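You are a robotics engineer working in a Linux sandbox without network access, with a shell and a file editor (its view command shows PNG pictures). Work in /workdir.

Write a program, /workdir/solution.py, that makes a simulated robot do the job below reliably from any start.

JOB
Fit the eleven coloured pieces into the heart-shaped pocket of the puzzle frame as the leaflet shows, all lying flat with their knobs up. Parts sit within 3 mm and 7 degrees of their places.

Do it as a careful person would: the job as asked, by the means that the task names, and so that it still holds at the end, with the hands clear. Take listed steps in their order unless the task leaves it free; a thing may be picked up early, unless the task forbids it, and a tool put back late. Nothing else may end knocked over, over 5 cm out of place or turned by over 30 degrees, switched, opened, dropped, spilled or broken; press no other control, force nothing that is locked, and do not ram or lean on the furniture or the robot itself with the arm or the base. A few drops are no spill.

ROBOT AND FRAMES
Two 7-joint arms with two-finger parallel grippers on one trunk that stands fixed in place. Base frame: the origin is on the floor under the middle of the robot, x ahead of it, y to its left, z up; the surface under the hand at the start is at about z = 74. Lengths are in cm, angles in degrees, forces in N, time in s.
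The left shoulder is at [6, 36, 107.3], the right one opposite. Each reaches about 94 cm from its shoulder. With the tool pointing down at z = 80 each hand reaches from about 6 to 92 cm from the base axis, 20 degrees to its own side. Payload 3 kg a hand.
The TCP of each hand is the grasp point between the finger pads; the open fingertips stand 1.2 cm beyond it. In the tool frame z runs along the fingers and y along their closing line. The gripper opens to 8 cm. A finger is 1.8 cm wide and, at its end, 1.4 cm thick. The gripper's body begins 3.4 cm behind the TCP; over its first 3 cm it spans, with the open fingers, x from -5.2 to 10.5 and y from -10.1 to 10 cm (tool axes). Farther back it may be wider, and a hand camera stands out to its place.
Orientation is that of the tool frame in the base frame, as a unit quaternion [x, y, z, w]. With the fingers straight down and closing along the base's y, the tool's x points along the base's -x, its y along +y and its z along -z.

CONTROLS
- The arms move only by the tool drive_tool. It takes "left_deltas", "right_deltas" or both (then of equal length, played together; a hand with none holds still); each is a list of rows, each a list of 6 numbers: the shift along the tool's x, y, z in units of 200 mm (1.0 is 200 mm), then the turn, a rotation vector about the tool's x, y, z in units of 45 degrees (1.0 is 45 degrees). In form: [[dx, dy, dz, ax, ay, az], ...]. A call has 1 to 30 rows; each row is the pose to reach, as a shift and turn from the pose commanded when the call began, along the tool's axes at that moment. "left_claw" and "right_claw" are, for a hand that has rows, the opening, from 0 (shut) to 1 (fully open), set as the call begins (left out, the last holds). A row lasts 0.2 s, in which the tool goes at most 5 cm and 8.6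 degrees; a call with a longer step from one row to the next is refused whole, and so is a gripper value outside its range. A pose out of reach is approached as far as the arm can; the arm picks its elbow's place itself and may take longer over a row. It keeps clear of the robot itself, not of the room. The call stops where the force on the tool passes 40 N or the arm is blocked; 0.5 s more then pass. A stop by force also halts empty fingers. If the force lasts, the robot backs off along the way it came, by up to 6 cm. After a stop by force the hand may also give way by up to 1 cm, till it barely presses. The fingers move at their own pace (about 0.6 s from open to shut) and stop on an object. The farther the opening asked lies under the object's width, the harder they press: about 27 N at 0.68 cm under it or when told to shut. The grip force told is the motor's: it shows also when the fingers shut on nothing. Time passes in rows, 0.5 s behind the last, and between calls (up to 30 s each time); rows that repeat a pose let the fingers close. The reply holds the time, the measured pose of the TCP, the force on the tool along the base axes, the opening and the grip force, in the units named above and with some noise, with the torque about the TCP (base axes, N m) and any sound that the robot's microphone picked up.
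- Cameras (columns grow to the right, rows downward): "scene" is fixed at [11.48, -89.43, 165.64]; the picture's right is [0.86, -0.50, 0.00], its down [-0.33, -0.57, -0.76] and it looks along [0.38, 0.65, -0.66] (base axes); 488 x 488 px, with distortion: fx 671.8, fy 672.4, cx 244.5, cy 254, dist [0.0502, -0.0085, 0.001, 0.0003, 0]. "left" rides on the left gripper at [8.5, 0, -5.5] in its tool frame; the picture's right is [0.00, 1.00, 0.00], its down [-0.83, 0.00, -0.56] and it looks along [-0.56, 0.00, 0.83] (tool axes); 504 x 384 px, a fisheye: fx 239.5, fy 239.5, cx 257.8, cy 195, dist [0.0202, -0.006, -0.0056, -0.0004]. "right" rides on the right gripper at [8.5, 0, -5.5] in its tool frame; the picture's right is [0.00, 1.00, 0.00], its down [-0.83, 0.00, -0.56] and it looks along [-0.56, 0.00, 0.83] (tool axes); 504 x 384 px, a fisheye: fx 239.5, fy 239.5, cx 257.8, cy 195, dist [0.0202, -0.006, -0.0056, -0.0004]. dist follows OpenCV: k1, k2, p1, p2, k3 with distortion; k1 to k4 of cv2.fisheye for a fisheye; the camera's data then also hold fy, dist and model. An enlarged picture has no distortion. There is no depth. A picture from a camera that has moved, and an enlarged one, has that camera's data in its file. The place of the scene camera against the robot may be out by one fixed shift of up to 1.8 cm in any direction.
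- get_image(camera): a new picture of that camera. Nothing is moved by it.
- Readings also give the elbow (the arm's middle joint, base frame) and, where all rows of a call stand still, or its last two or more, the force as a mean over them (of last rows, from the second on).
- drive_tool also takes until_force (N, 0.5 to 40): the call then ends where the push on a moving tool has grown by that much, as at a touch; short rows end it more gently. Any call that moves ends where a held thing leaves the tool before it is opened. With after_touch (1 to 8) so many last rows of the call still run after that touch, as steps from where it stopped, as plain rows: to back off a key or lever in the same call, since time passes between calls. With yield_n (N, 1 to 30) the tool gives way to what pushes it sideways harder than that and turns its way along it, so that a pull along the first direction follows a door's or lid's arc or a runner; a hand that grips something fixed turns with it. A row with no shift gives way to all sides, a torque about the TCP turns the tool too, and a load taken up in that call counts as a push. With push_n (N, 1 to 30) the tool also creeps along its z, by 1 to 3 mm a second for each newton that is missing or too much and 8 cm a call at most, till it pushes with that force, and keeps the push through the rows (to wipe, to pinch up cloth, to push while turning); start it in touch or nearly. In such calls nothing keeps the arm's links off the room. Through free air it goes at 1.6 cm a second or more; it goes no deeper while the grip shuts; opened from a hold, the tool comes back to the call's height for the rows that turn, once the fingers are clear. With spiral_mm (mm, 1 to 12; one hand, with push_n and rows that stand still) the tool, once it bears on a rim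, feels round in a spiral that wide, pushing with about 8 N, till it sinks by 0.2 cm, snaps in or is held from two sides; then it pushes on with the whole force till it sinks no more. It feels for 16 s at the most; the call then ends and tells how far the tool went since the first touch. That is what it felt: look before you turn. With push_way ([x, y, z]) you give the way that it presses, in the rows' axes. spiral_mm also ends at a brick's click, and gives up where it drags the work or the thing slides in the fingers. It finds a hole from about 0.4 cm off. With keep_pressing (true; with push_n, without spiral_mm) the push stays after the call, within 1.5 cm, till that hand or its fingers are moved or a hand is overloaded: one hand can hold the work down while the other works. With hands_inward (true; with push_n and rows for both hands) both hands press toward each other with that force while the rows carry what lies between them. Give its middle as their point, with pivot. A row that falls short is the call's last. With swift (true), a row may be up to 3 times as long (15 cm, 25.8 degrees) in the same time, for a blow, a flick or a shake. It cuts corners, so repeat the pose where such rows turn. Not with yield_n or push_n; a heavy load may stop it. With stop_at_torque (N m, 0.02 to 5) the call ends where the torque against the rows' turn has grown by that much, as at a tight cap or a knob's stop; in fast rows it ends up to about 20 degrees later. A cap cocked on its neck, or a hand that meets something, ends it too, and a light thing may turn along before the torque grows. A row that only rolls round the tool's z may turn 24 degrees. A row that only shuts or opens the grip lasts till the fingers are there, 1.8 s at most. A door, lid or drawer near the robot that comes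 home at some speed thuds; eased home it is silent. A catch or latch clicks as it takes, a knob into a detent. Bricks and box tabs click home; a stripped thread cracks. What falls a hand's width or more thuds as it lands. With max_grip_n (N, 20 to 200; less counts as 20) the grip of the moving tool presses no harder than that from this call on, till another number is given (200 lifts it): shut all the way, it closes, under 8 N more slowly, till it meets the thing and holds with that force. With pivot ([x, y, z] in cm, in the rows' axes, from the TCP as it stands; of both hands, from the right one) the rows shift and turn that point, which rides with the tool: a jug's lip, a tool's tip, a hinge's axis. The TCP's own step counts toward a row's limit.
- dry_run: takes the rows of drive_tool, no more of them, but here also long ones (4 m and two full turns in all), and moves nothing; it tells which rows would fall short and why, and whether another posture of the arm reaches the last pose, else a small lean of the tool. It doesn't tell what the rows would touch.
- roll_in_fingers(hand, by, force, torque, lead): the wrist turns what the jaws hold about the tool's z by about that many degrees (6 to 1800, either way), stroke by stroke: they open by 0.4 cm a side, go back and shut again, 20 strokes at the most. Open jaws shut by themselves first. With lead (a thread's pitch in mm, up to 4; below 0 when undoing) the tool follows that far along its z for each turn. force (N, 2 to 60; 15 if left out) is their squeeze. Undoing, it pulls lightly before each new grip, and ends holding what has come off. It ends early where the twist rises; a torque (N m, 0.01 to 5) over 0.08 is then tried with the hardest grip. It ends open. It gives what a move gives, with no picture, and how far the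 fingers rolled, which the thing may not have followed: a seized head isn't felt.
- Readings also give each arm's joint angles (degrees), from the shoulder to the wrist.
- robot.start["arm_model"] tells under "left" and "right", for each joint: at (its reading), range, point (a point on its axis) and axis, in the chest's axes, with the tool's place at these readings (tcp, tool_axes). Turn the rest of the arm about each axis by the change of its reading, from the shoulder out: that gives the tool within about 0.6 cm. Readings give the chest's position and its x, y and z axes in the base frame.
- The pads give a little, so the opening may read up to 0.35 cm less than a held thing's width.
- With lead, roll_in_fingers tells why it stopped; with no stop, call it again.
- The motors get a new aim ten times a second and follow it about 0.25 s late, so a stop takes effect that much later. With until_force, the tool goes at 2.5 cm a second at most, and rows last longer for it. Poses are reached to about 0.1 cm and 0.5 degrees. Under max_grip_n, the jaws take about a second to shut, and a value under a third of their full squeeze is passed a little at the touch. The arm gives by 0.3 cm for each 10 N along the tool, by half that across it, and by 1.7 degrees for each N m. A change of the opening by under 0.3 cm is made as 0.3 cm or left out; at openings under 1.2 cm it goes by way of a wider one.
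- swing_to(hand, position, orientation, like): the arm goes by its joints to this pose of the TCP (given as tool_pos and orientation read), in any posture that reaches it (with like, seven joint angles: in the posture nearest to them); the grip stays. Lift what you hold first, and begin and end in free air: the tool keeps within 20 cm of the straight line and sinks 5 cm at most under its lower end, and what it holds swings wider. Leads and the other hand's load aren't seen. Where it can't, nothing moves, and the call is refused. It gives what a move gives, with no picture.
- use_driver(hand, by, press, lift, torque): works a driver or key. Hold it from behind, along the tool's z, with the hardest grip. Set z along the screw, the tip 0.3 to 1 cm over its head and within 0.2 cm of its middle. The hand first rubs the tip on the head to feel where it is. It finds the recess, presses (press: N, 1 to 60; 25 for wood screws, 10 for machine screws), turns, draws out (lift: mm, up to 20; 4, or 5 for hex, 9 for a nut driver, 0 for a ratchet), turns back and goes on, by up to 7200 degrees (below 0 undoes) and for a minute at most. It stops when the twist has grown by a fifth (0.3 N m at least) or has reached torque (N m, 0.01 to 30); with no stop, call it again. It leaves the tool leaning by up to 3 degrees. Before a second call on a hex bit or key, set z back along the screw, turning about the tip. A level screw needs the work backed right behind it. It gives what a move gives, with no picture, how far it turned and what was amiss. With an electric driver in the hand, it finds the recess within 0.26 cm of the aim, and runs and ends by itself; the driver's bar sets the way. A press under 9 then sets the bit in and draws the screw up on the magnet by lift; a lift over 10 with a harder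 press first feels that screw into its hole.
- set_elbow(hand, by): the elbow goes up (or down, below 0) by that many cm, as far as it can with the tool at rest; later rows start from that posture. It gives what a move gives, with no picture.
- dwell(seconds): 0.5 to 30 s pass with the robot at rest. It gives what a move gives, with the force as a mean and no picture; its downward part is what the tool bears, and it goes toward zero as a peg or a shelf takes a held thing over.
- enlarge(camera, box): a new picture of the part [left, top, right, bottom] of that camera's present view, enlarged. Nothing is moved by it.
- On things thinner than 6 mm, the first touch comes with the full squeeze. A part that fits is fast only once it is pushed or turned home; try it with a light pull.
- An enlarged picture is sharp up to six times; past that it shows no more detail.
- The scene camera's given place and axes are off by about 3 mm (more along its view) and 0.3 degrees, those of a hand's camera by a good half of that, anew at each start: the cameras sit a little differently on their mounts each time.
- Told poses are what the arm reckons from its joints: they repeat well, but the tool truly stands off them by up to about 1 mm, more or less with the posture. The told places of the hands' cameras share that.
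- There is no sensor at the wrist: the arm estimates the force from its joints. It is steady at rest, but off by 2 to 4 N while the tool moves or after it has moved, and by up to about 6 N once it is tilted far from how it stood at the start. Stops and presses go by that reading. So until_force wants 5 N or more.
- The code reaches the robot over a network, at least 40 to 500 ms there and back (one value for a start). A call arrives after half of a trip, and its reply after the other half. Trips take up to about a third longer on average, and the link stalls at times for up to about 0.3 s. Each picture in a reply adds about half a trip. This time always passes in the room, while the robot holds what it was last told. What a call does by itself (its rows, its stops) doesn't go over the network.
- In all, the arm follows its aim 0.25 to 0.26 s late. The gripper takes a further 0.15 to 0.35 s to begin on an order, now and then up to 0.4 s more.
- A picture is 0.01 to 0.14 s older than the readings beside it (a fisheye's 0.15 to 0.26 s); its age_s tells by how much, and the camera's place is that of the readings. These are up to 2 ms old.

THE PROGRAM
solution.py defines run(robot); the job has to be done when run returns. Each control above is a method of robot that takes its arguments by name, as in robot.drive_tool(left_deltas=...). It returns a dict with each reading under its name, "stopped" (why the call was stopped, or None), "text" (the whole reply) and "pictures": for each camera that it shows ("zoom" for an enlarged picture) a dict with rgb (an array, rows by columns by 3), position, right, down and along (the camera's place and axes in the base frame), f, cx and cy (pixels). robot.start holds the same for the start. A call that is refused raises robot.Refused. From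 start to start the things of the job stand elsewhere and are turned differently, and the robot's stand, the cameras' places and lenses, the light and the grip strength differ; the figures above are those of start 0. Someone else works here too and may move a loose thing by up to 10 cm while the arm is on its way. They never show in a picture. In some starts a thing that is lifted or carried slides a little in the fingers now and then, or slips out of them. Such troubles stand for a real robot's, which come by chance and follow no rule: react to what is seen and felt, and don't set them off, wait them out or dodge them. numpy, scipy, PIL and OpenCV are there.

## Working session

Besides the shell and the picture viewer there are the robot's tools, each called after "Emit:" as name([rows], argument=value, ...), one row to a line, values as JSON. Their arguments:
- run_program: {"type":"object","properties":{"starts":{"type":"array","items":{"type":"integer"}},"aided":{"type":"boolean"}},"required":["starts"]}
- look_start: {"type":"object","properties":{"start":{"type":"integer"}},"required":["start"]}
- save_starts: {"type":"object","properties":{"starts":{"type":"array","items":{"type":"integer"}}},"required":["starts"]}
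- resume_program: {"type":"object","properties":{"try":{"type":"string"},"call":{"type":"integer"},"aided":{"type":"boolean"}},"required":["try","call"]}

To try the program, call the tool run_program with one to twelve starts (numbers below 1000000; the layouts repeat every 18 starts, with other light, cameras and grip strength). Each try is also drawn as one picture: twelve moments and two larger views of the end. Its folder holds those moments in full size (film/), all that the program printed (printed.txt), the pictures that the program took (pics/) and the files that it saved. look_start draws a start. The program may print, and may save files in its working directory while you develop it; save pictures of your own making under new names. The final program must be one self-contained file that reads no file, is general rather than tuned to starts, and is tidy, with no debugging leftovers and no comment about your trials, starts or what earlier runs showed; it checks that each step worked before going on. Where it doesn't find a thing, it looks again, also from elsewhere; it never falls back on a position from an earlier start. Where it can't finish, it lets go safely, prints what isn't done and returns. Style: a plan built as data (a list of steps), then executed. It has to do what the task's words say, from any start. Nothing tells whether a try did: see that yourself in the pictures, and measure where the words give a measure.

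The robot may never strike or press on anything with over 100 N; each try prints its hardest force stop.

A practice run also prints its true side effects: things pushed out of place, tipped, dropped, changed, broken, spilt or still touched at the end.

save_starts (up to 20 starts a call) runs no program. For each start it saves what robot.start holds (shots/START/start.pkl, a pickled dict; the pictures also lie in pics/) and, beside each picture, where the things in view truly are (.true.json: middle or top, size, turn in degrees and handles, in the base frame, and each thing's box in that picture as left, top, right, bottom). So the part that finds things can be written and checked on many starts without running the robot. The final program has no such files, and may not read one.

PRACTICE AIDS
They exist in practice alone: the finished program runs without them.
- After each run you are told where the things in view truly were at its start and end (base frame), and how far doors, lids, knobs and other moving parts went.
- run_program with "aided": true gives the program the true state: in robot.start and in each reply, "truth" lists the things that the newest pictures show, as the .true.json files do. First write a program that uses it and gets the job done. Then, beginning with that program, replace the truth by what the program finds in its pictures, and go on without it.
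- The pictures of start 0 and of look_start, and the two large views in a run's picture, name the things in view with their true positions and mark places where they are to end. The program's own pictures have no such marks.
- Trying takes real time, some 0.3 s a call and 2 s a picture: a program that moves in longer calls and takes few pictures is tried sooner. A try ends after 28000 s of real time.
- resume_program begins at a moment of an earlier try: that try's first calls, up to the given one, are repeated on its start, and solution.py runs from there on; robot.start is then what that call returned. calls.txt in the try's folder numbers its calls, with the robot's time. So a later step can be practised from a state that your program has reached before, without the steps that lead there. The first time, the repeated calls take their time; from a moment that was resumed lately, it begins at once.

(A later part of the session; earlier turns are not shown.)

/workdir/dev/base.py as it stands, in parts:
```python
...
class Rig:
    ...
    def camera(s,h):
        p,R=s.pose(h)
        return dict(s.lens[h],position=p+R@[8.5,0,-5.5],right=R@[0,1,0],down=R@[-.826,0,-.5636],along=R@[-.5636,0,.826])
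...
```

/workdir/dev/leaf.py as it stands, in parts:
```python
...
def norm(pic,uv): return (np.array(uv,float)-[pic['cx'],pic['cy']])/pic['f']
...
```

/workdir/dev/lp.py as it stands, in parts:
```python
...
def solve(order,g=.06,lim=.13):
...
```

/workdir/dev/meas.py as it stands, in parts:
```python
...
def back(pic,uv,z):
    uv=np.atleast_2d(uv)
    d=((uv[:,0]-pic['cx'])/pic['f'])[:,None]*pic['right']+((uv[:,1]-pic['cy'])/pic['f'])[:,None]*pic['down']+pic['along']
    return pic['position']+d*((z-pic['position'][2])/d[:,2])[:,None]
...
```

```bash
mkdir -p /workdir/src && cd /workdir/src && cat > a_data.py <<'EOF'
"""Fit the eleven knobbed pieces into the heart-shaped pocket of the puzzle frame.

Lengths are in cm and angles in degrees. A pose is a 4 x 4 matrix. An aim is a place for a
tool, (x, y, z, yaw, tilt): its fingers close along a level line, at yaw 0 its camera is on
the robot's side, and a tilt points the fingers toward the camera's side. A solid is a convex
body, given by its planes. The frame has its origin under its middle and y toward the lobes
of the heart; a piece has its origin under its knob and, in its place, the frame's axes.
"""
from collections import namedtuple

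import cv2
import numpy as np
from numpy.linalg import inv, norm
from scipy.ndimage import gaussian_filter1d, map_coordinates
from scipy.spatial.transform import Rotation

PLAN = [
    ("survey",),
    ("calibrate", "left"),
    ("calibrate", "right"),
    # Step 2 of the leaflet
    ("fit", "brown"),
    ("fit", "blue"),
    ("fit", "black"),
    ("fit", "pink"),
    # Step 3 of the leaflet
    ("fit", "orange"),
    ("fit", "white"),
    ("fit", "green"),
    # Step 4 of the leaflet
    ("fit", "purple"),
    ("fit", "teal"),
    ("fit", "yellow"),
    ("fit", "red"),
    ("check",),
    ("withdraw",),
]

# ------------------------------------------------------------------------------- The puzzle

# colour: red, green and blue as multiples of the table's. home: the knob's place in the frame.
# snug: the shift and turn from there that leave most room for the pieces that follow.
Piece = namedtuple("Piece", "colour home snug outline")
PIECES = {
    "brown": Piece((0.62, 0.36, 0.17), (-0.217, -4.954), (0.0, -0.09, 0.0), [
        (2.764, 0.092), (2.204, 0.965), (-1.327, 2.072), (-2.812, 0.620), (0.217, -2.685)]),
    "blue": Piece((0.23, 0.44, 1.14), (-3.409, -1.604), (0.0, -0.09, 0.0), [
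        (0.315, -2.660), (1.804, -1.204), (1.813, 0.998), (0.037, 2.348), (-2.610, 0.530)]),
    "black": Piece((0.17, 0.17, 0.20), (0.578, -1.549), (-0.06, -0.13, 0.0), [
        (-2.078, 0.935), (-2.087, -1.244), (1.399, -2.337), (1.835, 1.512), (1.211, 2.378)]),
    "pink": Piece((1.34, 0.72, 0.79), (3.610, -2.026), (-0.04, -0.11, -0.4), [
        (2.633, 1.196), (-1.106, 1.944), (-1.543, -1.911), (-0.997, -2.763)]),
    "orange": Piece((1.48, 0.60, 0.13), (-5.861, 1.770), (0.04, -0.13, 0.0), [
        (-0.223, -2.773), (2.442, -0.943), (2.355, 1.100), (1.382, 2.004), (-2.678, 1.628),
        (-2.597, 0.725), (-2.200, -0.375), (-1.534, -1.342)]),
    "white": Piece((1.58, 1.57, 1.50), (-0.854, 1.768), (-0.02, -0.07, 0.0), [
        (-2.556, 1.089), (-2.469, -0.941), (-0.687, -2.296), (2.613, -0.847), (2.715, 0.534),
        (0.835, 2.215)]),
    "green": Piece((0.38, 0.93, 0.27), (4.753, 1.347), (-0.05, -0.13, 0.8), [
        (3.369, 0.216), (-0.516, 2.376), (-2.797, 0.947), (-2.900, -0.444), (-2.264, -1.328),
        (1.565, -2.094), (2.641, -0.919), (3.308, 0.048)]),
    "purple": Piece((0.65, 0.29, 0.88), (6.429, 4.791), (0.07, -0.07, -1.1), [
        (-1.568, 3.212), (-2.142, -0.987), (1.725, -3.137), (2.029, -2.296), (2.133, -1.132),
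        (1.937, 0.022), (1.455, 1.087), (0.718, 1.995), (-0.227, 2.685)]),
    "teal": Piece((0.11, 1.00, 0.90), (-6.046, 5.565), (-0.08, -0.13, 0.0), [
        (-2.545, -2.076), (1.542, -1.698), (2.157, 2.483), (0.932, 2.339), (-0.157, 1.911),
        (-1.101, 1.221), (-1.839, 0.313), (-2.321, -0.752)]),
    "yellow": Piece((1.41, 1.09, 0.34), (2.439, 5.380), (0.02, -0.13, 0.0), [
        (-2.393, 0.376), (-2.399, -1.321), (-0.524, -2.998), (1.753, -1.573), (2.319, 2.566),
        (1.514, 2.661), (0.355, 2.498), (-0.723, 2.045), (-1.651, 1.334)]),
    "red": Piece((1.16, 0.20, 0.18), (-2.362, 5.390), (0.0, 0.0, 0.0), [
        (-1.435, 2.628), (-2.049, -1.549), (-1.085, -2.445), (2.306, -1.319), (2.313, 0.370),
        (1.574, 1.323), (0.646, 2.035), (-0.433, 2.487)]),
}
THICKNESS, KNOB_TOP, KNOB_RADIUS = 1.2, 3.0, 0.65
BEVEL = 0.04  # A piece's edges show this far from its faces.

BORDER = np.array([(-10.6, -9.9), (10.6, -9.9), (10.6, 9.9), (-10.6, 9.9)])
LOBE = [(7.459, 0.376), (8.135, 1.357), (8.539, 2.477), (8.645, 3.663), (8.446, 4.837),
        (7.955, 5.922), (7.204, 6.846), (6.243, 7.549), (5.135, 7.985), (3.952, 8.124),
        (2.773, 7.957), (1.674, 7.497), (0.730, 6.772)]
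CUSP = (0.0, 5.831)
HEART = np.array([(0.0, -7.761), *LOBE, CUSP, *[(-x, y) for x, y in LOBE[::-1]]])
RIM, FLOOR = 1.9, 1.0  # Heights of the frame's top and of the pocket's floor.

# The leaflet is a tent; its origin is the middle of its front foot, x runs to its back.
LEAFLET_WIDTH, LEAFLET_SECTION = 42.0, [(0.0, 0.0), (19.3, 0.0), (15.3, 26.5)]
TABLE = 74.0

# -------------------------------------------------------------------------------- The robot

SHOULDER = np.array([6.0, 36.0, 107.3])  # The left one.
UPPER_ARM, FOREARM, WRIST_OFFSET, TOOL_LENGTH = 32.66, 39.28, 8.8, 20.7
CAMERA = np.array([[0, -0.826, -0.5636, 8.5], [1, 0, 0, 0], [0, -0.5636, 0.826, -5.5],
                   [0, 0, 0, 1]])
# Boxes (x from, to, y from, to, z from, to) in the tool frame; a finger's y is from its pad.
FINGER = [(-0.9, 0.9, 0.0, 1.45, -0.6, 1.2), (-1.0, 1.0, 0.0, 2.0, -1.5, -0.6),
          (-1.1, 1.1, 0.0, 2.6, -3.4, -1.5)]
HAND = [(-2.2, 2.2, -10.1, 10.1, -6.0, -3.4), (-2.8, 2.8, -10.1, 10.1, -11.0, -6.0),
        (-5.2, -3.0, -1.7, 1.7, -8.2, -4.4), (2.8, 10.9, -1.7, 1.7, -9.0, -4.8),
        (-4.4, 4.4, -8.7, 4.4, -15.0, -11.0), (-5.0, 5.0, -5.0, 5.0, -29.0, -15.0)]
EOF
cat > b_geom.py <<'EOF'


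# --------------------------------------------------------------------------------- Geometry

def pose(*numbers):
    """The pose for x, y, z, yaw, pitch and roll (0 where left out); arrays give many poses."""
    values = np.stack(np.broadcast_arrays(*numbers, *[0.0] * (6 - len(numbers))), -1)
    turns = Rotation.from_euler("ZYX", values[..., 3:].reshape(-1, 3), degrees=True)
    poses = np.zeros(values.shape[:-1] + (4, 4))
    poses[..., :3, :3] = turns.as_matrix().reshape(values.shape[:-1] + (3, 3))
    poses[..., :3, 3] = values[..., :3]
    poses[..., 3, 3] = 1
    return poses


def place_of(body):
    """The x, y, z and yaw of a pose."""
    return np.r_[body[:3, 3], np.degrees(np.arctan2(body[1, 0], body[0, 0]))]


def lean_of(body):
    """The angle between a pose's z and the vertical."""
    return np.degrees(np.arccos(np.clip(body[2, 2], -1, 1)))


def carry(body, points):
    """Points of a body, in the frame that its pose (or each of many) is given in."""
    return points @ body[..., :3, :3].swapaxes(-1, -2) + body[..., None, :3, 3]


def wrap(angle):
    return (angle + 180) % 360 - 180


def unit(vectors):
    return vectors / (norm(vectors, axis=-1, keepdims=True) + 1e-9)


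def at_height(xy, z):
    return np.column_stack([xy, np.broadcast_to(z, len(xy))])


def circle(radius, count):
    angles = np.linspace(0, 2 * np.pi, count, endpoint=False)
    return radius * np.column_stack([np.cos(angles), np.sin(angles)])


def grid(*axes):
    """All combinations of the values on the axes, one in each row."""
    return np.stack(np.meshgrid(*axes, indexing="ij"), -1).reshape(-1, len(axes)).astype(float)


def outward(outline):
    """The outward normals of the sides of counter-clockwise outlines."""
    along = unit(np.roll(outline, -1, axis=-2) - outline)
    return along[..., ::-1] * (1, -1)


def depth_in(outline, xy):
    """How far points lie inside an outline; below 0 outside."""
    sides = np.roll(outline, -1, axis=0) - outline
    rays = xy[..., None, :] - outline
    share = np.clip((rays * sides).sum(-1) / (sides ** 2).sum(-1), 0, 1)
    distance = norm(rays - share[..., None] * sides, axis=-1).min(-1)
    bearings = np.degrees(np.arctan2(rays[..., 1], rays[..., 0]))
    winding = wrap(np.roll(bearings, -1, axis=-1) - bearings).sum(-1)
    return np.where(np.abs(winding) > 180, distance, -distance)


def gap_between(first, second):
    """The gap between convex outlines; below 0 where they overlap."""
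    def beyond(own, other):
        normals = outward(own)
        nearest = (normals @ other.swapaxes(-1, -2)).min(-1)
        return (nearest - (normals * own).sum(-1)).max(-1)
    return np.maximum(beyond(first, second), beyond(second, first))


def prism(outline, bottom, top):
    outline = np.array(outline, float)
    normals = outward(outline)
    walls = np.column_stack([at_height(normals, 0), -(normals * outline).sum(1)])
    return np.vstack([walls, (0, 0, -1, bottom), (0, 0, 1, -top)])


def block(box):
    x0, x1, y0, y1, z0, z1 = box
    return prism([(x0, y0), (x1, y0), (x1, y1), (x0, y1)], z0, z1)


def skin(box, spacing):
    """Points all over the faces of a box."""
    low, high = np.reshape(box, (3, 2)).T
    points = grid(*[np.linspace(a, b, int((b - a) / spacing) + 2) for a, b in zip(low, high)])
    return points[((points == low) | (points == high)).any(1)]


def distance_to(solid, points):
    """A lower bound of the distance from points to a solid; below 0 inside it."""
    return (points @ solid[:, :3].T + solid[:, 3]).max(-1)


def hidden(eye, points, solids, margin=0.0):
    """Which points the solids, grown by a margin, hide from the eye."""
    result = np.zeros(len(points), bool)
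    for solid in solids:
        start = solid[:, :3] @ eye + solid[:, 3] - margin
        end = points @ solid[:, :3].T + solid[:, 3] - margin
        crossing = start / np.where(start == end, 1e-9, start - end)
        enters = np.where(end <= start, crossing, 0).max(1).clip(0)
        leaves = np.where(end > start, crossing, 1).min(1).clip(None, 1)
        result |= enters < leaves
    return result


def finger_boxes(opening):
    half = opening / 2
    return [(x0, x1, *sorted((side * (half + y0), side * (half + y1))), z0, z1)
            for x0, x1, y0, y1, z0, z1 in FINGER for side in (-1, 1)]


def body_solid(name, body):
    return prism(PIECES[name].outline, BEVEL, THICKNESS - BEVEL) @ inv(body)


def knob_solid(body):
    return prism(circle(KNOB_RADIUS, 12), THICKNESS, KNOB_TOP) @ inv(body)


def leaflet_solid(body):
    tent = prism(LEAFLET_SECTION, -LEAFLET_WIDTH / 2, LEAFLET_WIDTH / 2)
    return tent @ inv(body @ pose(0, 0, 0, 0, 0, 90))
EOF
cat > c_vision.py <<'EOF'


# ------------------------------------------------------------------------ Edges in pictures

class Edges:
    """Points on a body's edges with their directions (the body on the left) and weights."""

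    def __init__(self, points, directions, weights):
        used = weights > 0
        self.points, self.directions, self.weights = points[used], directions[used], weights[used]

    def only(self, kept):
        return Edges(self.points, self.directions, self.weights * kept)

    def __add__(self, other):
        return Edges(np.vstack([self.points, other.points]),
                     np.vstack([self.directions, other.directions]),
                     np.r_[self.weights, other.weights])


def along_sides(outline, spacing, eye):
    """Points on an outline, their directions, and how openly their walls face the eye."""
    outline = np.array(outline)
    points, directions = [], []
    for start, end in zip(outline, np.roll(outline, -1, axis=0)):
        count = int(norm(end - start) / spacing)
        points.append(np.linspace(start, end, count + 2)[1:-1])
        directions.append(np.tile(unit(end - start), (count, 1)))
    points, directions = np.vstack(points), np.vstack(directions)
    facing = ((eye[:2] - points) * directions[:, ::-1] * (1, -1)).sum(1) / abs(eye[2])
    return points, at_height(directions, 0), facing


def piece_edges(name, eye):
    """The edges of a piece that show from an eye given in its own frame.

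    Silhouettes count most: a crease shows as a glint and a foot lies in its own shadow.
    """
    outline = np.array(PIECES[name].outline)
    xy, directions, facing = along_sides(outline, 0.15, eye)
    edges = Edges(at_height(xy, THICKNESS - BEVEL), directions,
                  np.select([facing < 0, facing > 0.15], [1.0, 0.15]))
    edges += Edges(at_height(xy, BEVEL), directions, 0.6 * (facing > 0))
    shows = (((eye[:2] - outline) * outward(outline)).sum(1) > 0).astype(float)
    for corner, rising in zip(outline, np.roll(shows, 1) - shows):
        heights = np.linspace(0.3, 0.9, 4)
        edges += Edges(at_height([corner] * 4, heights), np.tile((0, 0, rising), (4, 1)),
                       np.full(4, 0.4 * abs(rising)))
    edges = edges.only(~hidden(eye, edges.points, [knob_solid(np.eye(4))], 0.1))
    ring = circle(1.0, 28)
    facing = ring @ eye[:2] / abs(eye[2] - KNOB_TOP)
    chamfer = 0.1 * (facing > -1)
    points = at_height(ring * (KNOB_RADIUS - 0.1 + chamfer)[:, None], KNOB_TOP - chamfer)
    return edges + Edges(points, at_height(ring[:, ::-1] * (-1, 1), 0),
                         np.where(facing < 0, 0.6, 0.3))


def frame_edges(eye):
    """The edges of the frame's top, for an eye given in its own frame."""
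    parts = [along_sides(outline, 0.3, eye) for outline in (BORDER, HEART[::-1])]
    xy, directions, facing = (np.concatenate(part) for part in zip(*parts))
    return Edges(at_height(xy, RIM), directions, np.where(facing < 0, 1.0, 0.15))


class View:
    """A picture from a hand's camera, with the poses of camera and tool as it was taken."""

    def __init__(self, picture, mount_error, opening):
        self.lens = picture
        self.rgb = picture["rgb"].astype(np.float32)
        axes = np.column_stack([picture["right"], picture["down"], picture["along"]])
        told = pose(*picture["position"])
        told[:3, :3] = Rotation.from_matrix(axes).as_matrix()
        self.tool = told @ inv(CAMERA)
        self.camera = told @ mount_error
        self.eye = self.camera[:3, 3]
        self.hand = [block(box) @ inv(self.tool) for box in finger_boxes(opening) + HAND[:1]]

    def pixels(self, points, body=np.eye(4)):
        return project(self.lens, carry(inv(self.camera) @ body, points))

    def on_level(self, pixel, z):
        """The point at a given height that a pixel of an enlarged picture shows."""
        centred = (pixel - (self.lens["cx"], self.lens["cy"])) / self.lens["f"]
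        ray = self.camera[:3, :3] @ np.r_[centred, 1]
        return self.eye + ray * (z - self.eye[2]) / ray[2]

    def eye_from(self, body):
        return (inv(body) @ self.camera)[:3, 3]

    def shows(self, points):
        """Which points lie in the picture and not behind the hand."""
        pixels = self.pixels(points)
        within = ((pixels > 8) & (pixels < np.array(self.rgb.shape[1::-1]) - 9)).all(1)
        ahead = unit(points - self.eye) @ self.camera[:3, 2] > 0.5
        return within & ahead & ~hidden(self.eye, points, self.hand, 0.1)

    def trace(self, edges, body):
        """The pixels of a body's edges and the outward normals there."""
        pixels = self.pixels(edges.points, body)
        along = unit(self.pixels(edges.points + 0.01 * edges.directions, body) - pixels)
        return pixels, along[:, ::-1] * (-1, 1)

    def colours(self, pixels):
        return np.stack([map_coordinates(self.rgb[..., k], [pixels[..., 1], pixels[..., 0]],
                                         order=1, mode="nearest") for k in range(3)], -1)

    def match(self, edges, body, reach):
        """Where, within reach of each expected edge point, the body's colour ends.

        Gives these pixels, the normals and the weights, which are 0 where no edge shows.
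        """
        pixels, normals = self.trace(edges, body)
        steps = np.arange(-reach - 4, reach + 3, 0.5)
        profiles = self.colours(pixels[:, None] + steps[:, None] * normals[:, None])
        slopes = 2 * norm(gaussian_filter1d(profiles, 1.5, axis=1, order=1), axis=2)
        shades = np.log(profiles + 15)
        change = np.roll(shades, 5, axis=1) - np.median(shades[:, 0], axis=0)
        likeness = np.exp(-change.var(2) / 0.06 - change.mean(2) ** 2 / 0.7)
        peaks = (slopes >= np.roll(slopes, 1, 1)) & (slopes > np.roll(slopes, -1, 1))
        scores = (np.sqrt(slopes) * likeness * (peaks & (slopes > 3) & (np.abs(steps) <= reach))
                  * np.exp(-0.5 * (steps / reach) ** 2))
        best = scores.argmax(1).clip(1, len(steps) - 2)
        before, top, after = (slopes[np.arange(len(best)), best + k] for k in (-1, 0, 1))
        shifts = steps[best] + 0.25 * (after - before) / np.maximum(2 * top - before - after, 1e-3)
        return pixels + shifts[:, None] * normals, normals, edges.weights * (scores.max(1) > 0.5)

    def rank(self, guesses, slack):
        """Guesses (pose, edges), each shifted to where it fits best; the likeliest come first.

        The slack is the greatest shift, as a share of the picture's width.
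        """
        small = cv2.resize(np.log(self.rgb + 15), (168, 168), interpolation=cv2.INTER_AREA)
        scale = self.rgb.shape[1] / 168
        dx, dy = cv2.Sobel(small, -1, 1, 0), cv2.Sobel(small, -1, 0, 1)
        field = np.dstack([(dx * dx - dy * dy).sum(2), (2 * dx * dy).sum(2)])
        field /= (dx * dx + dy * dy).sum(2)[..., None] + 0.5
        border = int(168 * slack)
        field = np.pad(cv2.GaussianBlur(field, (0, 0), 0.8), [(border, border)] * 2 + [(0, 0)])
        ranked = []
        for body, edges in guesses:
            pixels, normals = self.trace(edges, body)
            (column, row), (nx, ny) = (pixels / scale).astype(int).clip(0, 167).T, normals.T
            template = np.zeros((168, 168, 2), np.float32)
            np.add.at(template, (row, column), np.column_stack([nx * nx - ny * ny, 2 * nx * ny]))
            _, score, _, corner = cv2.minMaxLoc(cv2.matchTemplate(field, template, cv2.TM_CCORR))
            middle = carry(body, np.array([(0, 0, THICKNESS)]))
            pixel = self.pixels(middle)[0] + (np.array(corner) - border) * scale
            shift = self.on_level(pixel, middle[0, 2]) - middle[0]
            ranked.append((score / (len(pixels) + 20), pose(*shift) @ body))
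        return [body for _, body in sorted(ranked, key=lambda item: -item[0])]


def project(lens, points):
    """The pixels of points given in a camera's frame."""
    flat = points[:, :2] / np.maximum(points[:, 2:], 1e-3)
    if lens.get("model") == "fisheye":
        angle = np.arctan(norm(flat, axis=1, keepdims=True))
        flat = unit(flat) * angle * np.polyval([*lens["dist"][::-1], 1], angle ** 2)
    return flat * (lens["f"], lens.get("fy", lens["f"])) + (lens["cx"], lens["cy"])


def fit_edges(views, edges, placing, spread, reaches):
    """Fit numbers, expected to be 0 within their spread, to the edges that the views show.

    placing(numbers) gives the body's pose for each view. Returns the numbers and the share
    of the edges that they explain.
    """
    spread = np.array(spread, float)
    numbers = np.zeros(len(spread))
    total = sum(part.weights.sum() for part in edges)
    if total < 8:
        return numbers, 0.0
    for reach in reaches:
        matches = [view.match(part, body, reach)
                   for view, part, body in zip(views, edges, placing(numbers * spread))]
        pixels, normals, weights = (np.concatenate(part) for part in zip(*matches))

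        def misses(trial):
            expected = [view.pixels(part.points, body)
                        for view, part, body in zip(views, edges, placing(trial * spread))]
            return ((np.concatenate(expected) - pixels) * normals).sum(1)

        before = misses(numbers)
        slopes = np.column_stack([(misses(numbers + nudge) - before) * 100
                                  for nudge in np.eye(len(spread)) / 100])
        step = np.zeros(len(spread))
        for _ in range(8):
            trust = weights / (1 + ((before + slopes @ step) / (0.3 * reach)) ** 2) ** 2
            belief = 1 / (1 + ((numbers + step) / 3) ** 2)
            step = -np.linalg.solve(slopes.T * trust @ slopes + np.diag(belief),
                                    slopes.T @ (trust * before) + belief * numbers)
        numbers += step
    return numbers * spread, weights[np.abs(misses(numbers)) < 1.3].sum() / total
EOF
cat > /workdir/dev/lib.py <<'EOF'
import glob,pickle,sys,time
for _f in sorted(glob.glob('/workdir/src/[a-y]_*.py')): exec(compile(open(_f).read(),_f,'exec'))
np.set_printoptions(suppress=True,precision=3,linewidth=200)
SZ={(4.0,4.8):'black',(4.2,4.8):'pink',(4.3,6.3):'purple',(4.4,5.1):'red',(4.5,5.0):'blue',(4.7,4.6):'teal',(4.7,5.7):'yellow',(5.2,4.8):'orange',(5.3,4.5):'white',(5.6,4.8):'brown',(6.3,4.5):'green'}
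def named(tr):
    return {(SZ.get(tuple(t['size'][:2]),'?') if t['name']=='puzzle piece' else t['name']):t for t in tr}
def true_pose(n,t):
    o=np.array(PIECES[n].outline); c=(o.min(0)+o.max(0))/2
    return pose(*t['centre'][:2],t['centre'][2]-1.5,t['yaw'])@pose(*-c)
def overlay(view,items,zoom=2,crop=None):
    im=cv2.resize(view.rgb.astype(np.uint8),None,fx=zoom,fy=zoom,interpolation=cv2.INTER_CUBIC)
    for edges,body in items:
        if not len(edges.points): continue
        uv,n=view.trace(edges,body); m,_,w=view.match(edges,body,2.5); r=((m-uv)*n).sum(1)
        for p,ww,rr in zip(uv,w,r):
            c=(255,0,0) if ww==0 else (0,255,0) if abs(rr)<1.3 else (255,255,0)
            cv2.circle(im,tuple(int(v) for v in ((p+.5)*zoom-.5)*8),10,c,-1,cv2.LINE_AA,3)
    return im
def sheet(ims,n,fn='/workdir/dev/t.png'):
    h=max(i.shape[0] for i in ims); w=max(i.shape[1] for i in ims)
    ims=[cv2.copyMakeBorder(i,0,h-i.shape[0],0,w-i.shape[1],cv2.BORDER_CONSTANT) for i in ims]
    while len(ims)%n: ims.append(np.zeros_like(ims[0]))
    cv2.imwrite(fn,np.vstack([np.hstack(ims[i:i+n]) for i in range(0,len(ims),n)])[...,::-1])
EOF
cd /workdir/dev; cat > v1.py <<'EOF'
exec(open('lib.py').read())
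LOG=pickle.load(open('../runs/004_start1/log.pkl','rb')); D=pickle.load(open('pieces.pkl','rb'))
def vis(v,e,b): return e.only(v.shows(carry(b,e.points)))
V=[View(e['pic'],np.eye(4),8) for e in LOG if e['tag']=='frame']
for sel in (range(9),(0,1,2,3),(4,5,6,7)):
    t=time.time(); W=[V[i] for i in sel]; F=pose(66.7,-.3,74,-91)
    E=[vis(v,frame_edges(v.eye_from(F)),F) for v in W]
    x,q=fit_edges(W,E,lambda x:[v.camera@inv(pose(*x[4:]))@inv(v.camera)@F@pose(*x[:4]) for v in W],[.5,.5,.5,2,.25,.25,.25,.2,.2,.2],[12,8,5,3,2,2])
    print(place_of(F@pose(*x[:4])),x[4:],q,time.time()-t)
    if len(sel)==9: mount=pose(*x[4:])
m=D['q']['m'][1]; ML=pose(*m[:3],m[5],m[4],m[3]); ims=[]; R={k:[] for k in range(5)}
for k,e in enumerate(LOG[9:]):
    n=e['tag']; v=View(e['pic'],mount if e['hand']=='right' else ML,8); p=D['pose'][n]; t=time.time()
    G=[pose(p[0]+.5,p[1]-.5,74.06,y) for y in range(0,360,5)]
    B=v.rank([(b,vis(v,piece_edges(n,v.eye_from(b)),b)) for b in G],.2)[0]; t1=time.time()-t
    E=vis(v,piece_edges(n,v.eye_from(B)),B)
    x,q=fit_edges([v],[E],lambda x:[B@pose(*x)],[.3,.3,.02,5],[8,5,3,2,2]); B2=B@pose(*x)
    d=place_of(B2)-[p[0],p[1],74.06,p[2]]; d[3]=wrap(d[3])
    print(n,e['hand'],x,d,round(q,2),round(t1,2),round(time.time()-t,2))
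    uv,nn=v.trace(E,B2); mm,_,w=v.match(E,B2,3); r=((mm-uv)*nn).sum(1)
    z=E.points[:,2]
    for j,s in enumerate((w==1,w==.15,(w==.6)&(z<1),(w==.6)&(z>2),w==.3)): R[j]+=list(r[s])
    if k%3==1 and n in('white','black','brown','pink'): ims.append(overlay(v,[(E,B2)])[200:850,180:830])
for j in R: print(j,len(R[j]),np.percentile(R[j],[10,50,90]))
sheet(ims,2)
EOF
python3 v1.py
```

```text
[ 66.715  -0.279  74.113 -90.666] [ 0.046  0.055 -0.055  0.011  0.025  0.025] 0.9999999999999998 0.19516229629516602
[ 66.739  -0.249  74.16  -90.522] [ 0.02   0.062 -0.103 -0.1    0.127 -0.019] 1.0 0.08135318756103516
[ 66.698  -0.286  74.111 -90.56 ] [ 0.037  0.069 -0.045 -0.105  0.083  0.044] 1.0 0.08188748359680176
yellow right [ 0.014  0.025  0.009 -1.799] [ 0.071 -0.023  0.009 -0.184] 0.79 0.26 0.26
yellow right [ 0.033 -0.016  0.086 -1.45 ] [-0.018  0.036  0.086  0.165] 0.98 0.25 0.26
yellow right [ 0.057 -0.041  0.036 -1.619] [ 0.035 -0.042  0.036 -0.003] 0.88 0.25 0.25
purple right [ 0.018  0.012  0.019 -1.066] [0.054 0.027 0.019 0.062] 0.96 0.24 0.25
purple right [-0.031 -0.031  0.021 -1.181] [-0.015  0.025  0.021 -0.053] 0.91 0.24 0.25
purple right [-0.067  0.019  0.009 -1.182] [ 0.056 -0.06   0.009 -0.053] 0.71 0.24 0.25
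orange right [-0.001 -0.028  0.009  1.478] [ 0.064  0.011  0.009 -0.032] 0.99 0.23 0.24
orange right [0.015 0.006 0.003 1.309] [ 0.002  0.076  0.003 -0.202] 0.6 0.24 0.25
orange right [-0.053 -0.011  0.007  1.836] [ 0.048 -0.037  0.007  0.326] 0.81 0.24 0.25
green right [-0.005  0.013  0.016 -1.872] [0.044 0.021 0.016 0.012] 0.97 0.24 0.25
green right [ 0.003 -0.015  0.012 -1.917] [ 0.006  0.052  0.012 -0.033] 0.84 0.24 0.25
green right [ 0.078 -0.036  0.007 -1.849] [ 0.057 -0.068  0.007  0.035] 0.78 0.24 0.25
blue right [-0.005 -0.004  0.022 -2.062] [0.044 0.011 0.022 0.096] 0.96 0.22 0.23
blue right [-0.014  0.007  0.014  2.858] [0.007 0.048 0.014 0.016] 0.88 0.22 0.23
blue right [-0.03   0.088  0.007 -2.068] [ 0.035 -0.048  0.007  0.09 ] 0.79 0.22 0.23
red left [ 0.031 -0.005 -0.008 -0.001] [ 0.013 -0.02  -0.008  0.009] 0.97 0.23 0.24
red left [-0.036  0.043 -0.    -0.062] [-0.013  0.016 -0.    -0.052] 0.93 0.24 0.25
red left [-0.023  0.049  0.002  0.044] [0.004 0.019 0.002 0.055] 0.99 0.23 0.24
teal left [-0.033  0.013 -0.004 -2.389] [ 0.009 -0.013 -0.004  0.114] 0.98 0.24 0.25
teal left [-0.072  0.011  0.008 -2.955] [-0.001 -0.004  0.008 -0.453] 0.66 0.23 0.24
teal left [-0.021  0.003  0.012  2.397] [-0.015  0.003  0.012 -0.1  ] 0.87 0.23 0.24
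white left [ 0.004 -0.028  0.012  2.425] [ 0.023 -0.014  0.012 -0.032] 1.0 0.23 0.23
white left [-0.036  0.068 -0.022 -2.257] [-0.002  0.    -0.022  0.286] 0.92 0.23 0.24
white left [-0.014  0.012  0.012  2.466] [-0.01   0.008  0.012  0.009] 0.99 0.22 0.23
pink left [ 0.012  0.007  0.01  -0.27 ] [-0.021 -0.028  0.01  -0.015] 0.98 0.22 0.22
pink left [-0.037 -0.002 -0.008 -0.306] [ 0.017  0.001 -0.008 -0.05 ] 0.98 0.22 0.23
pink left [-0.025  0.016  0.001 -0.28 ] [-0.005  0.026  0.001 -0.024] 0.95 0.22 0.23
black left [-0.013 -0.019  0.01  -0.959] [ 0.027 -0.014  0.01   0.043] 0.93 0.23 0.24
black left [-0.024 -0.007 -0.01  -1.139] [-0.016  0.011 -0.01  -0.136] 0.91 0.22 0.23
black left [ 0.009 -0.013 -0.02  -1.065] [-0.015  0.008 -0.02  -0.063] 0.97 0.22 0.23
brown left [-0.029 -0.016 -0.006  0.524] [ 0.023 -0.013 -0.006  0.018] 0.98 0.22 0.23
brown left [-0.    -0.012  0.004  0.562] [0.004 0.005 0.004 0.057] 0.93 0.23 0.23
brown left [ 0.018  0.002 -0.015  0.464] [-0.016  0.011 -0.015 -0.041] 1.0 0.23 0.23
0 1953 [-0.296  0.037  0.367]
1 888 [-1.393 -0.083  1.181]
2 950 [-0.282  0.133  1.476]
3 431 [-1.593  0.049  0.749]
4 449 [-0.61  -0.043  0.763]
```

View /workdir/dev/t.png

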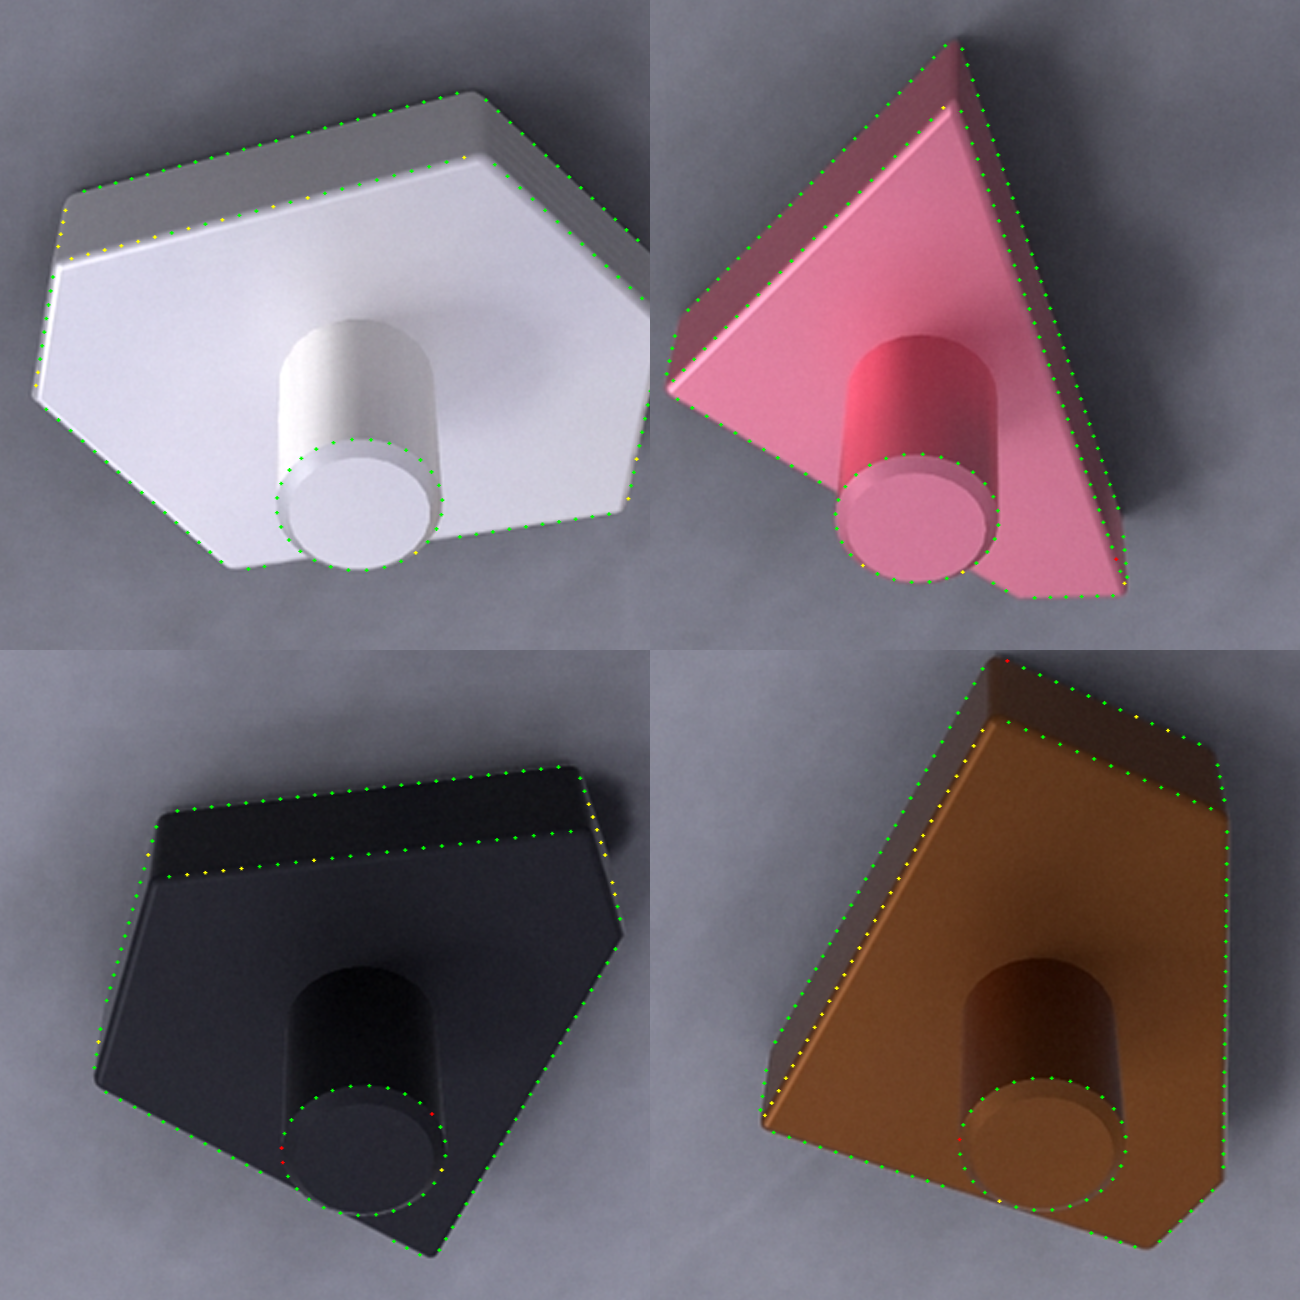

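```bash
cd /workdir/dev; python3 - <<'EOF'
s=open('v1.py').read()
s=s.replace("[v.camera@inv(pose(*x[4:]))@inv(v.camera)@F@pose(*x[:4]) for v in W],[.5,.5,.5,2,.25,.25,.25,.2,.2,.2]","[v.camera@inv(pose(*x[4:10]+o))@inv(v.camera)@F@pose(*x[:4]) for v,o in zip(W,x[10:].reshape(-1,6))],[.5,.5,.5,2,.2,.2,.2,.2,.2,.2]+[.02,.02,.02,.04,.04,.04]*len(W)")
s=s.replace("x[4:],q,","x[4:10],x[10:].reshape(-1,6).std(0),q,").replace("pose(*x[4:])","pose(*x[4:10])")
s+='''
print(D['q']['m'])
LOG=pickle.load(open('../runs/008_start1/log.pkl','rb')); ims=[]
for e in LOG[6:]:
    n,st=e['tag'].split(); v=View(e['pic'],mount,e['read']['right_grip_width']); p=D['pose'][n]
    if st=='hover': B=pose(p[0],p[1],74.06,p[2])
    if st in('hover','down','shut','after'):
        E=vis(v,piece_edges(n,v.eye_from(B)),B)
        x,q=fit_edges([v],[E],lambda x:[B@pose(*x)],[.3,.3,.02,5],[10,6,3,2,2]); B=B@pose(*x); G=inv(v.tool)@B
        print(e['tag'],place_of(B),round(q,2),(G@[0,0,2.65,1])[:3]); B2=B
    else:
        B2=v.tool@G; E=vis(v,piece_edges(n,v.eye_from(B2)),B2)
        for sp in ([.1,.03,.05,3,.5,.3],[.3,.03,.5,10,10,.3]):
            f=lambda x:[v.tool@pose(*x[:3],0,*x[4:])@G@pose(0,0,0,x[3])]
            x,q=fit_edges([v],[E],f,sp,[10,6,3,2,2]); B2=f(x)[0]
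            print(e['tag'],x,(inv(v.tool@G)@B2)[:3,3],round(q,2))
    if st in('shut','up'): ims.append(overlay(v,[(E,B2)])[200:800,150:850])
sheet(ims[::2]+ims[1::2],3)
'''
open('v1.py','w').write(s)
EOF
python3 v1.py | awk 'NR<=18 || NR>36'
```

```text
[ 66.719  -0.287  74.107 -90.691] [ 0.039  0.039 -0.047  0.028  0.03  -0.003] [0.008 0.008 0.011 0.017 0.013 0.018] 0.9999999999999998 0.4027903079986572
[ 66.736  -0.265  74.135 -90.667] [ 0.052  0.058 -0.082  0.026  0.034 -0.008] [0.003 0.002 0.011 0.012 0.006 0.004] 1.0 0.12089204788208008
[ 66.705  -0.29   74.107 -90.65 ] [ 0.043  0.05  -0.041 -0.033  0.053  0.026] [0.008 0.009 0.005 0.019 0.012 0.02 ] 1.0 0.1214752197265625
yellow right [ 0.02   0.013  0.011 -1.821] [ 0.057 -0.023  0.011 -0.206] 0.82 0.25 0.26
yellow right [ 0.035 -0.011  0.075 -1.467] [-0.014  0.033  0.075  0.149] 0.98 0.24 0.25
yellow right [ 0.054 -0.057  0.04  -1.603] [ 0.022 -0.031  0.04   0.012] 0.93 0.24 0.25
purple right [ 0.009  0.009  0.015 -1.09 ] [0.047 0.022 0.015 0.038] 0.96 0.24 0.25
purple right [ 0.006  0.005  0.022 -1.135] [-0.019  0.016  0.022 -0.006] 0.97 0.24 0.25
purple right [-0.059 -0.028  0.012 -1.249] [ 0.046 -0.049  0.012 -0.12 ] 0.75 0.24 0.25
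orange right [-0.006 -0.019  0.006  1.467] [ 0.056  0.005  0.006 -0.043] 0.99 0.23 0.24
orange right [0.004 0.008 0.002 1.322] [ 0.001  0.065  0.002 -0.188] 0.6 0.23 0.24
orange right [-0.043 -0.002  0.008  1.729] [ 0.038 -0.029  0.008  0.218] 0.83 0.23 0.24
green right [-0.007  0.003  0.012 -1.887] [ 0.036  0.015  0.012 -0.002] 0.97 0.24 0.25
green right [ 0.009 -0.022  0.009 -1.941] [ 0.007  0.043  0.009 -0.057] 0.86 0.23 0.24
green right [ 0.066 -0.039  0.007 -1.887] [ 0.046 -0.062  0.007 -0.003] 0.78 0.24 0.25
blue right [-0.003  0.005  0.02  -2.094] [0.036 0.006 0.02  0.063] 0.96 0.22 0.23
blue right [-0.02   0.011  0.011  2.839] [ 0.008  0.04   0.011 -0.003] 0.88 0.23 0.24
blue right [-0.02   0.037  0.017 -2.065] [ 0.02  -0.03   0.017  0.093] 0.85 0.23 0.24
0 1952 [-0.307  0.037  0.351]
1 888 [-1.427 -0.125  1.101]
2 954 [-0.273  0.134  1.233]
3 431 [-1.606  0.044  0.743]
4 450 [-0.61  -0.044  0.756]
[[ 0.03   0.009 -0.006  0.005  0.026  0.032]
 [-0.149  0.047 -0.274 -0.05   0.026 -0.152]]
green hover [ 62.282 -23.552  74.091 -46.926] 0.97 [-0.08   0.033  3.01 ]
green down [ 62.316 -23.562  74.105 -47.048] 0.89 [-0.137 -0.011  0.017]
green shut [ 62.301 -23.566  74.118 -47.202] 0.94 [-0.121 -0.005  0.003]
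green up [ 0.022  0.006 -0.018  0.214  0.279 -0.028] [-0.029 -0.021  0.018] 0.97
green up [ 0.013  0.006 -0.015  0.333  0.594 -0.035] [-0.033 -0.024  0.014] 0.97
green moved [ 0.021  0.003 -0.015  0.205  0.318 -0.016] [-0.027 -0.024  0.014] 0.96
green moved [-0.029  0.006 -0.015  0.941  2.416  0.017] [-0.06  -0.057  0.012] 0.93
green after [ 62.338 -23.484  74.12  -46.88 ] 0.95 [-0.167  0.03   2.969]
orange hover [ 57.517 -39.566  74.098  96.263] 0.84 [-0.146 -0.013  3.011]
orange down [ 57.503 -39.594  74.149  95.981] 0.97 [-0.052 -0.047 -0.02 ]
orange shut [ 57.486 -39.546  74.167  96.174] 1.0 [-0.037 -0.002 -0.029]
orange up [ 0.006 -0.003 -0.004  0.084 -0.01  -0.036] [-0.     0.005  0.004] 1.0
orange up [ 0.008 -0.003 -0.005  0.079 -0.064 -0.04 ] [-0.     0.005  0.006] 1.0
orange moved [ 0.008 -0.002 -0.003  0.07  -0.028 -0.023] [-0.     0.007  0.003] 1.0
orange moved [ 0.014 -0.003 -0.005  0.076 -0.213 -0.032] [-0.001  0.005  0.005] 1.0
orange after [ 57.479 -39.529  74.164  96.711] 0.87 [-0.065  0.017  2.969]
yellow hover [  76.106  -22.784   74.121 -116.479] 0.98 [-1.681  0.036  2.838]
yellow down [  76.12   -22.77    74.137 -116.208] 0.98 [-0.15   0.015  0.193]
yellow shut [  76.119  -22.795   74.153 -116.635] 0.93 [-0.158  0.031  0.204]
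yellow up [ 0.013 -0.016 -0.016  0.036  0.123 -0.045] [-0.017  0.002  0.021] 1.0
yellow up [ 0.013 -0.017 -0.019  0.04   0.166 -0.045] [-0.018  0.003  0.023] 1.0
yellow moved [ 0.008 -0.018 -0.014  0.095  0.032 -0.038] [-0.016 -0.005  0.016] 1.0
yellow moved [ 0.01  -0.018 -0.016  0.098  0.048 -0.034] [-0.016 -0.005  0.018] 1.0
yellow after [  76.074  -22.755   74.144 -116.56 ] 0.98 [-1.658  0.005  2.827]
```

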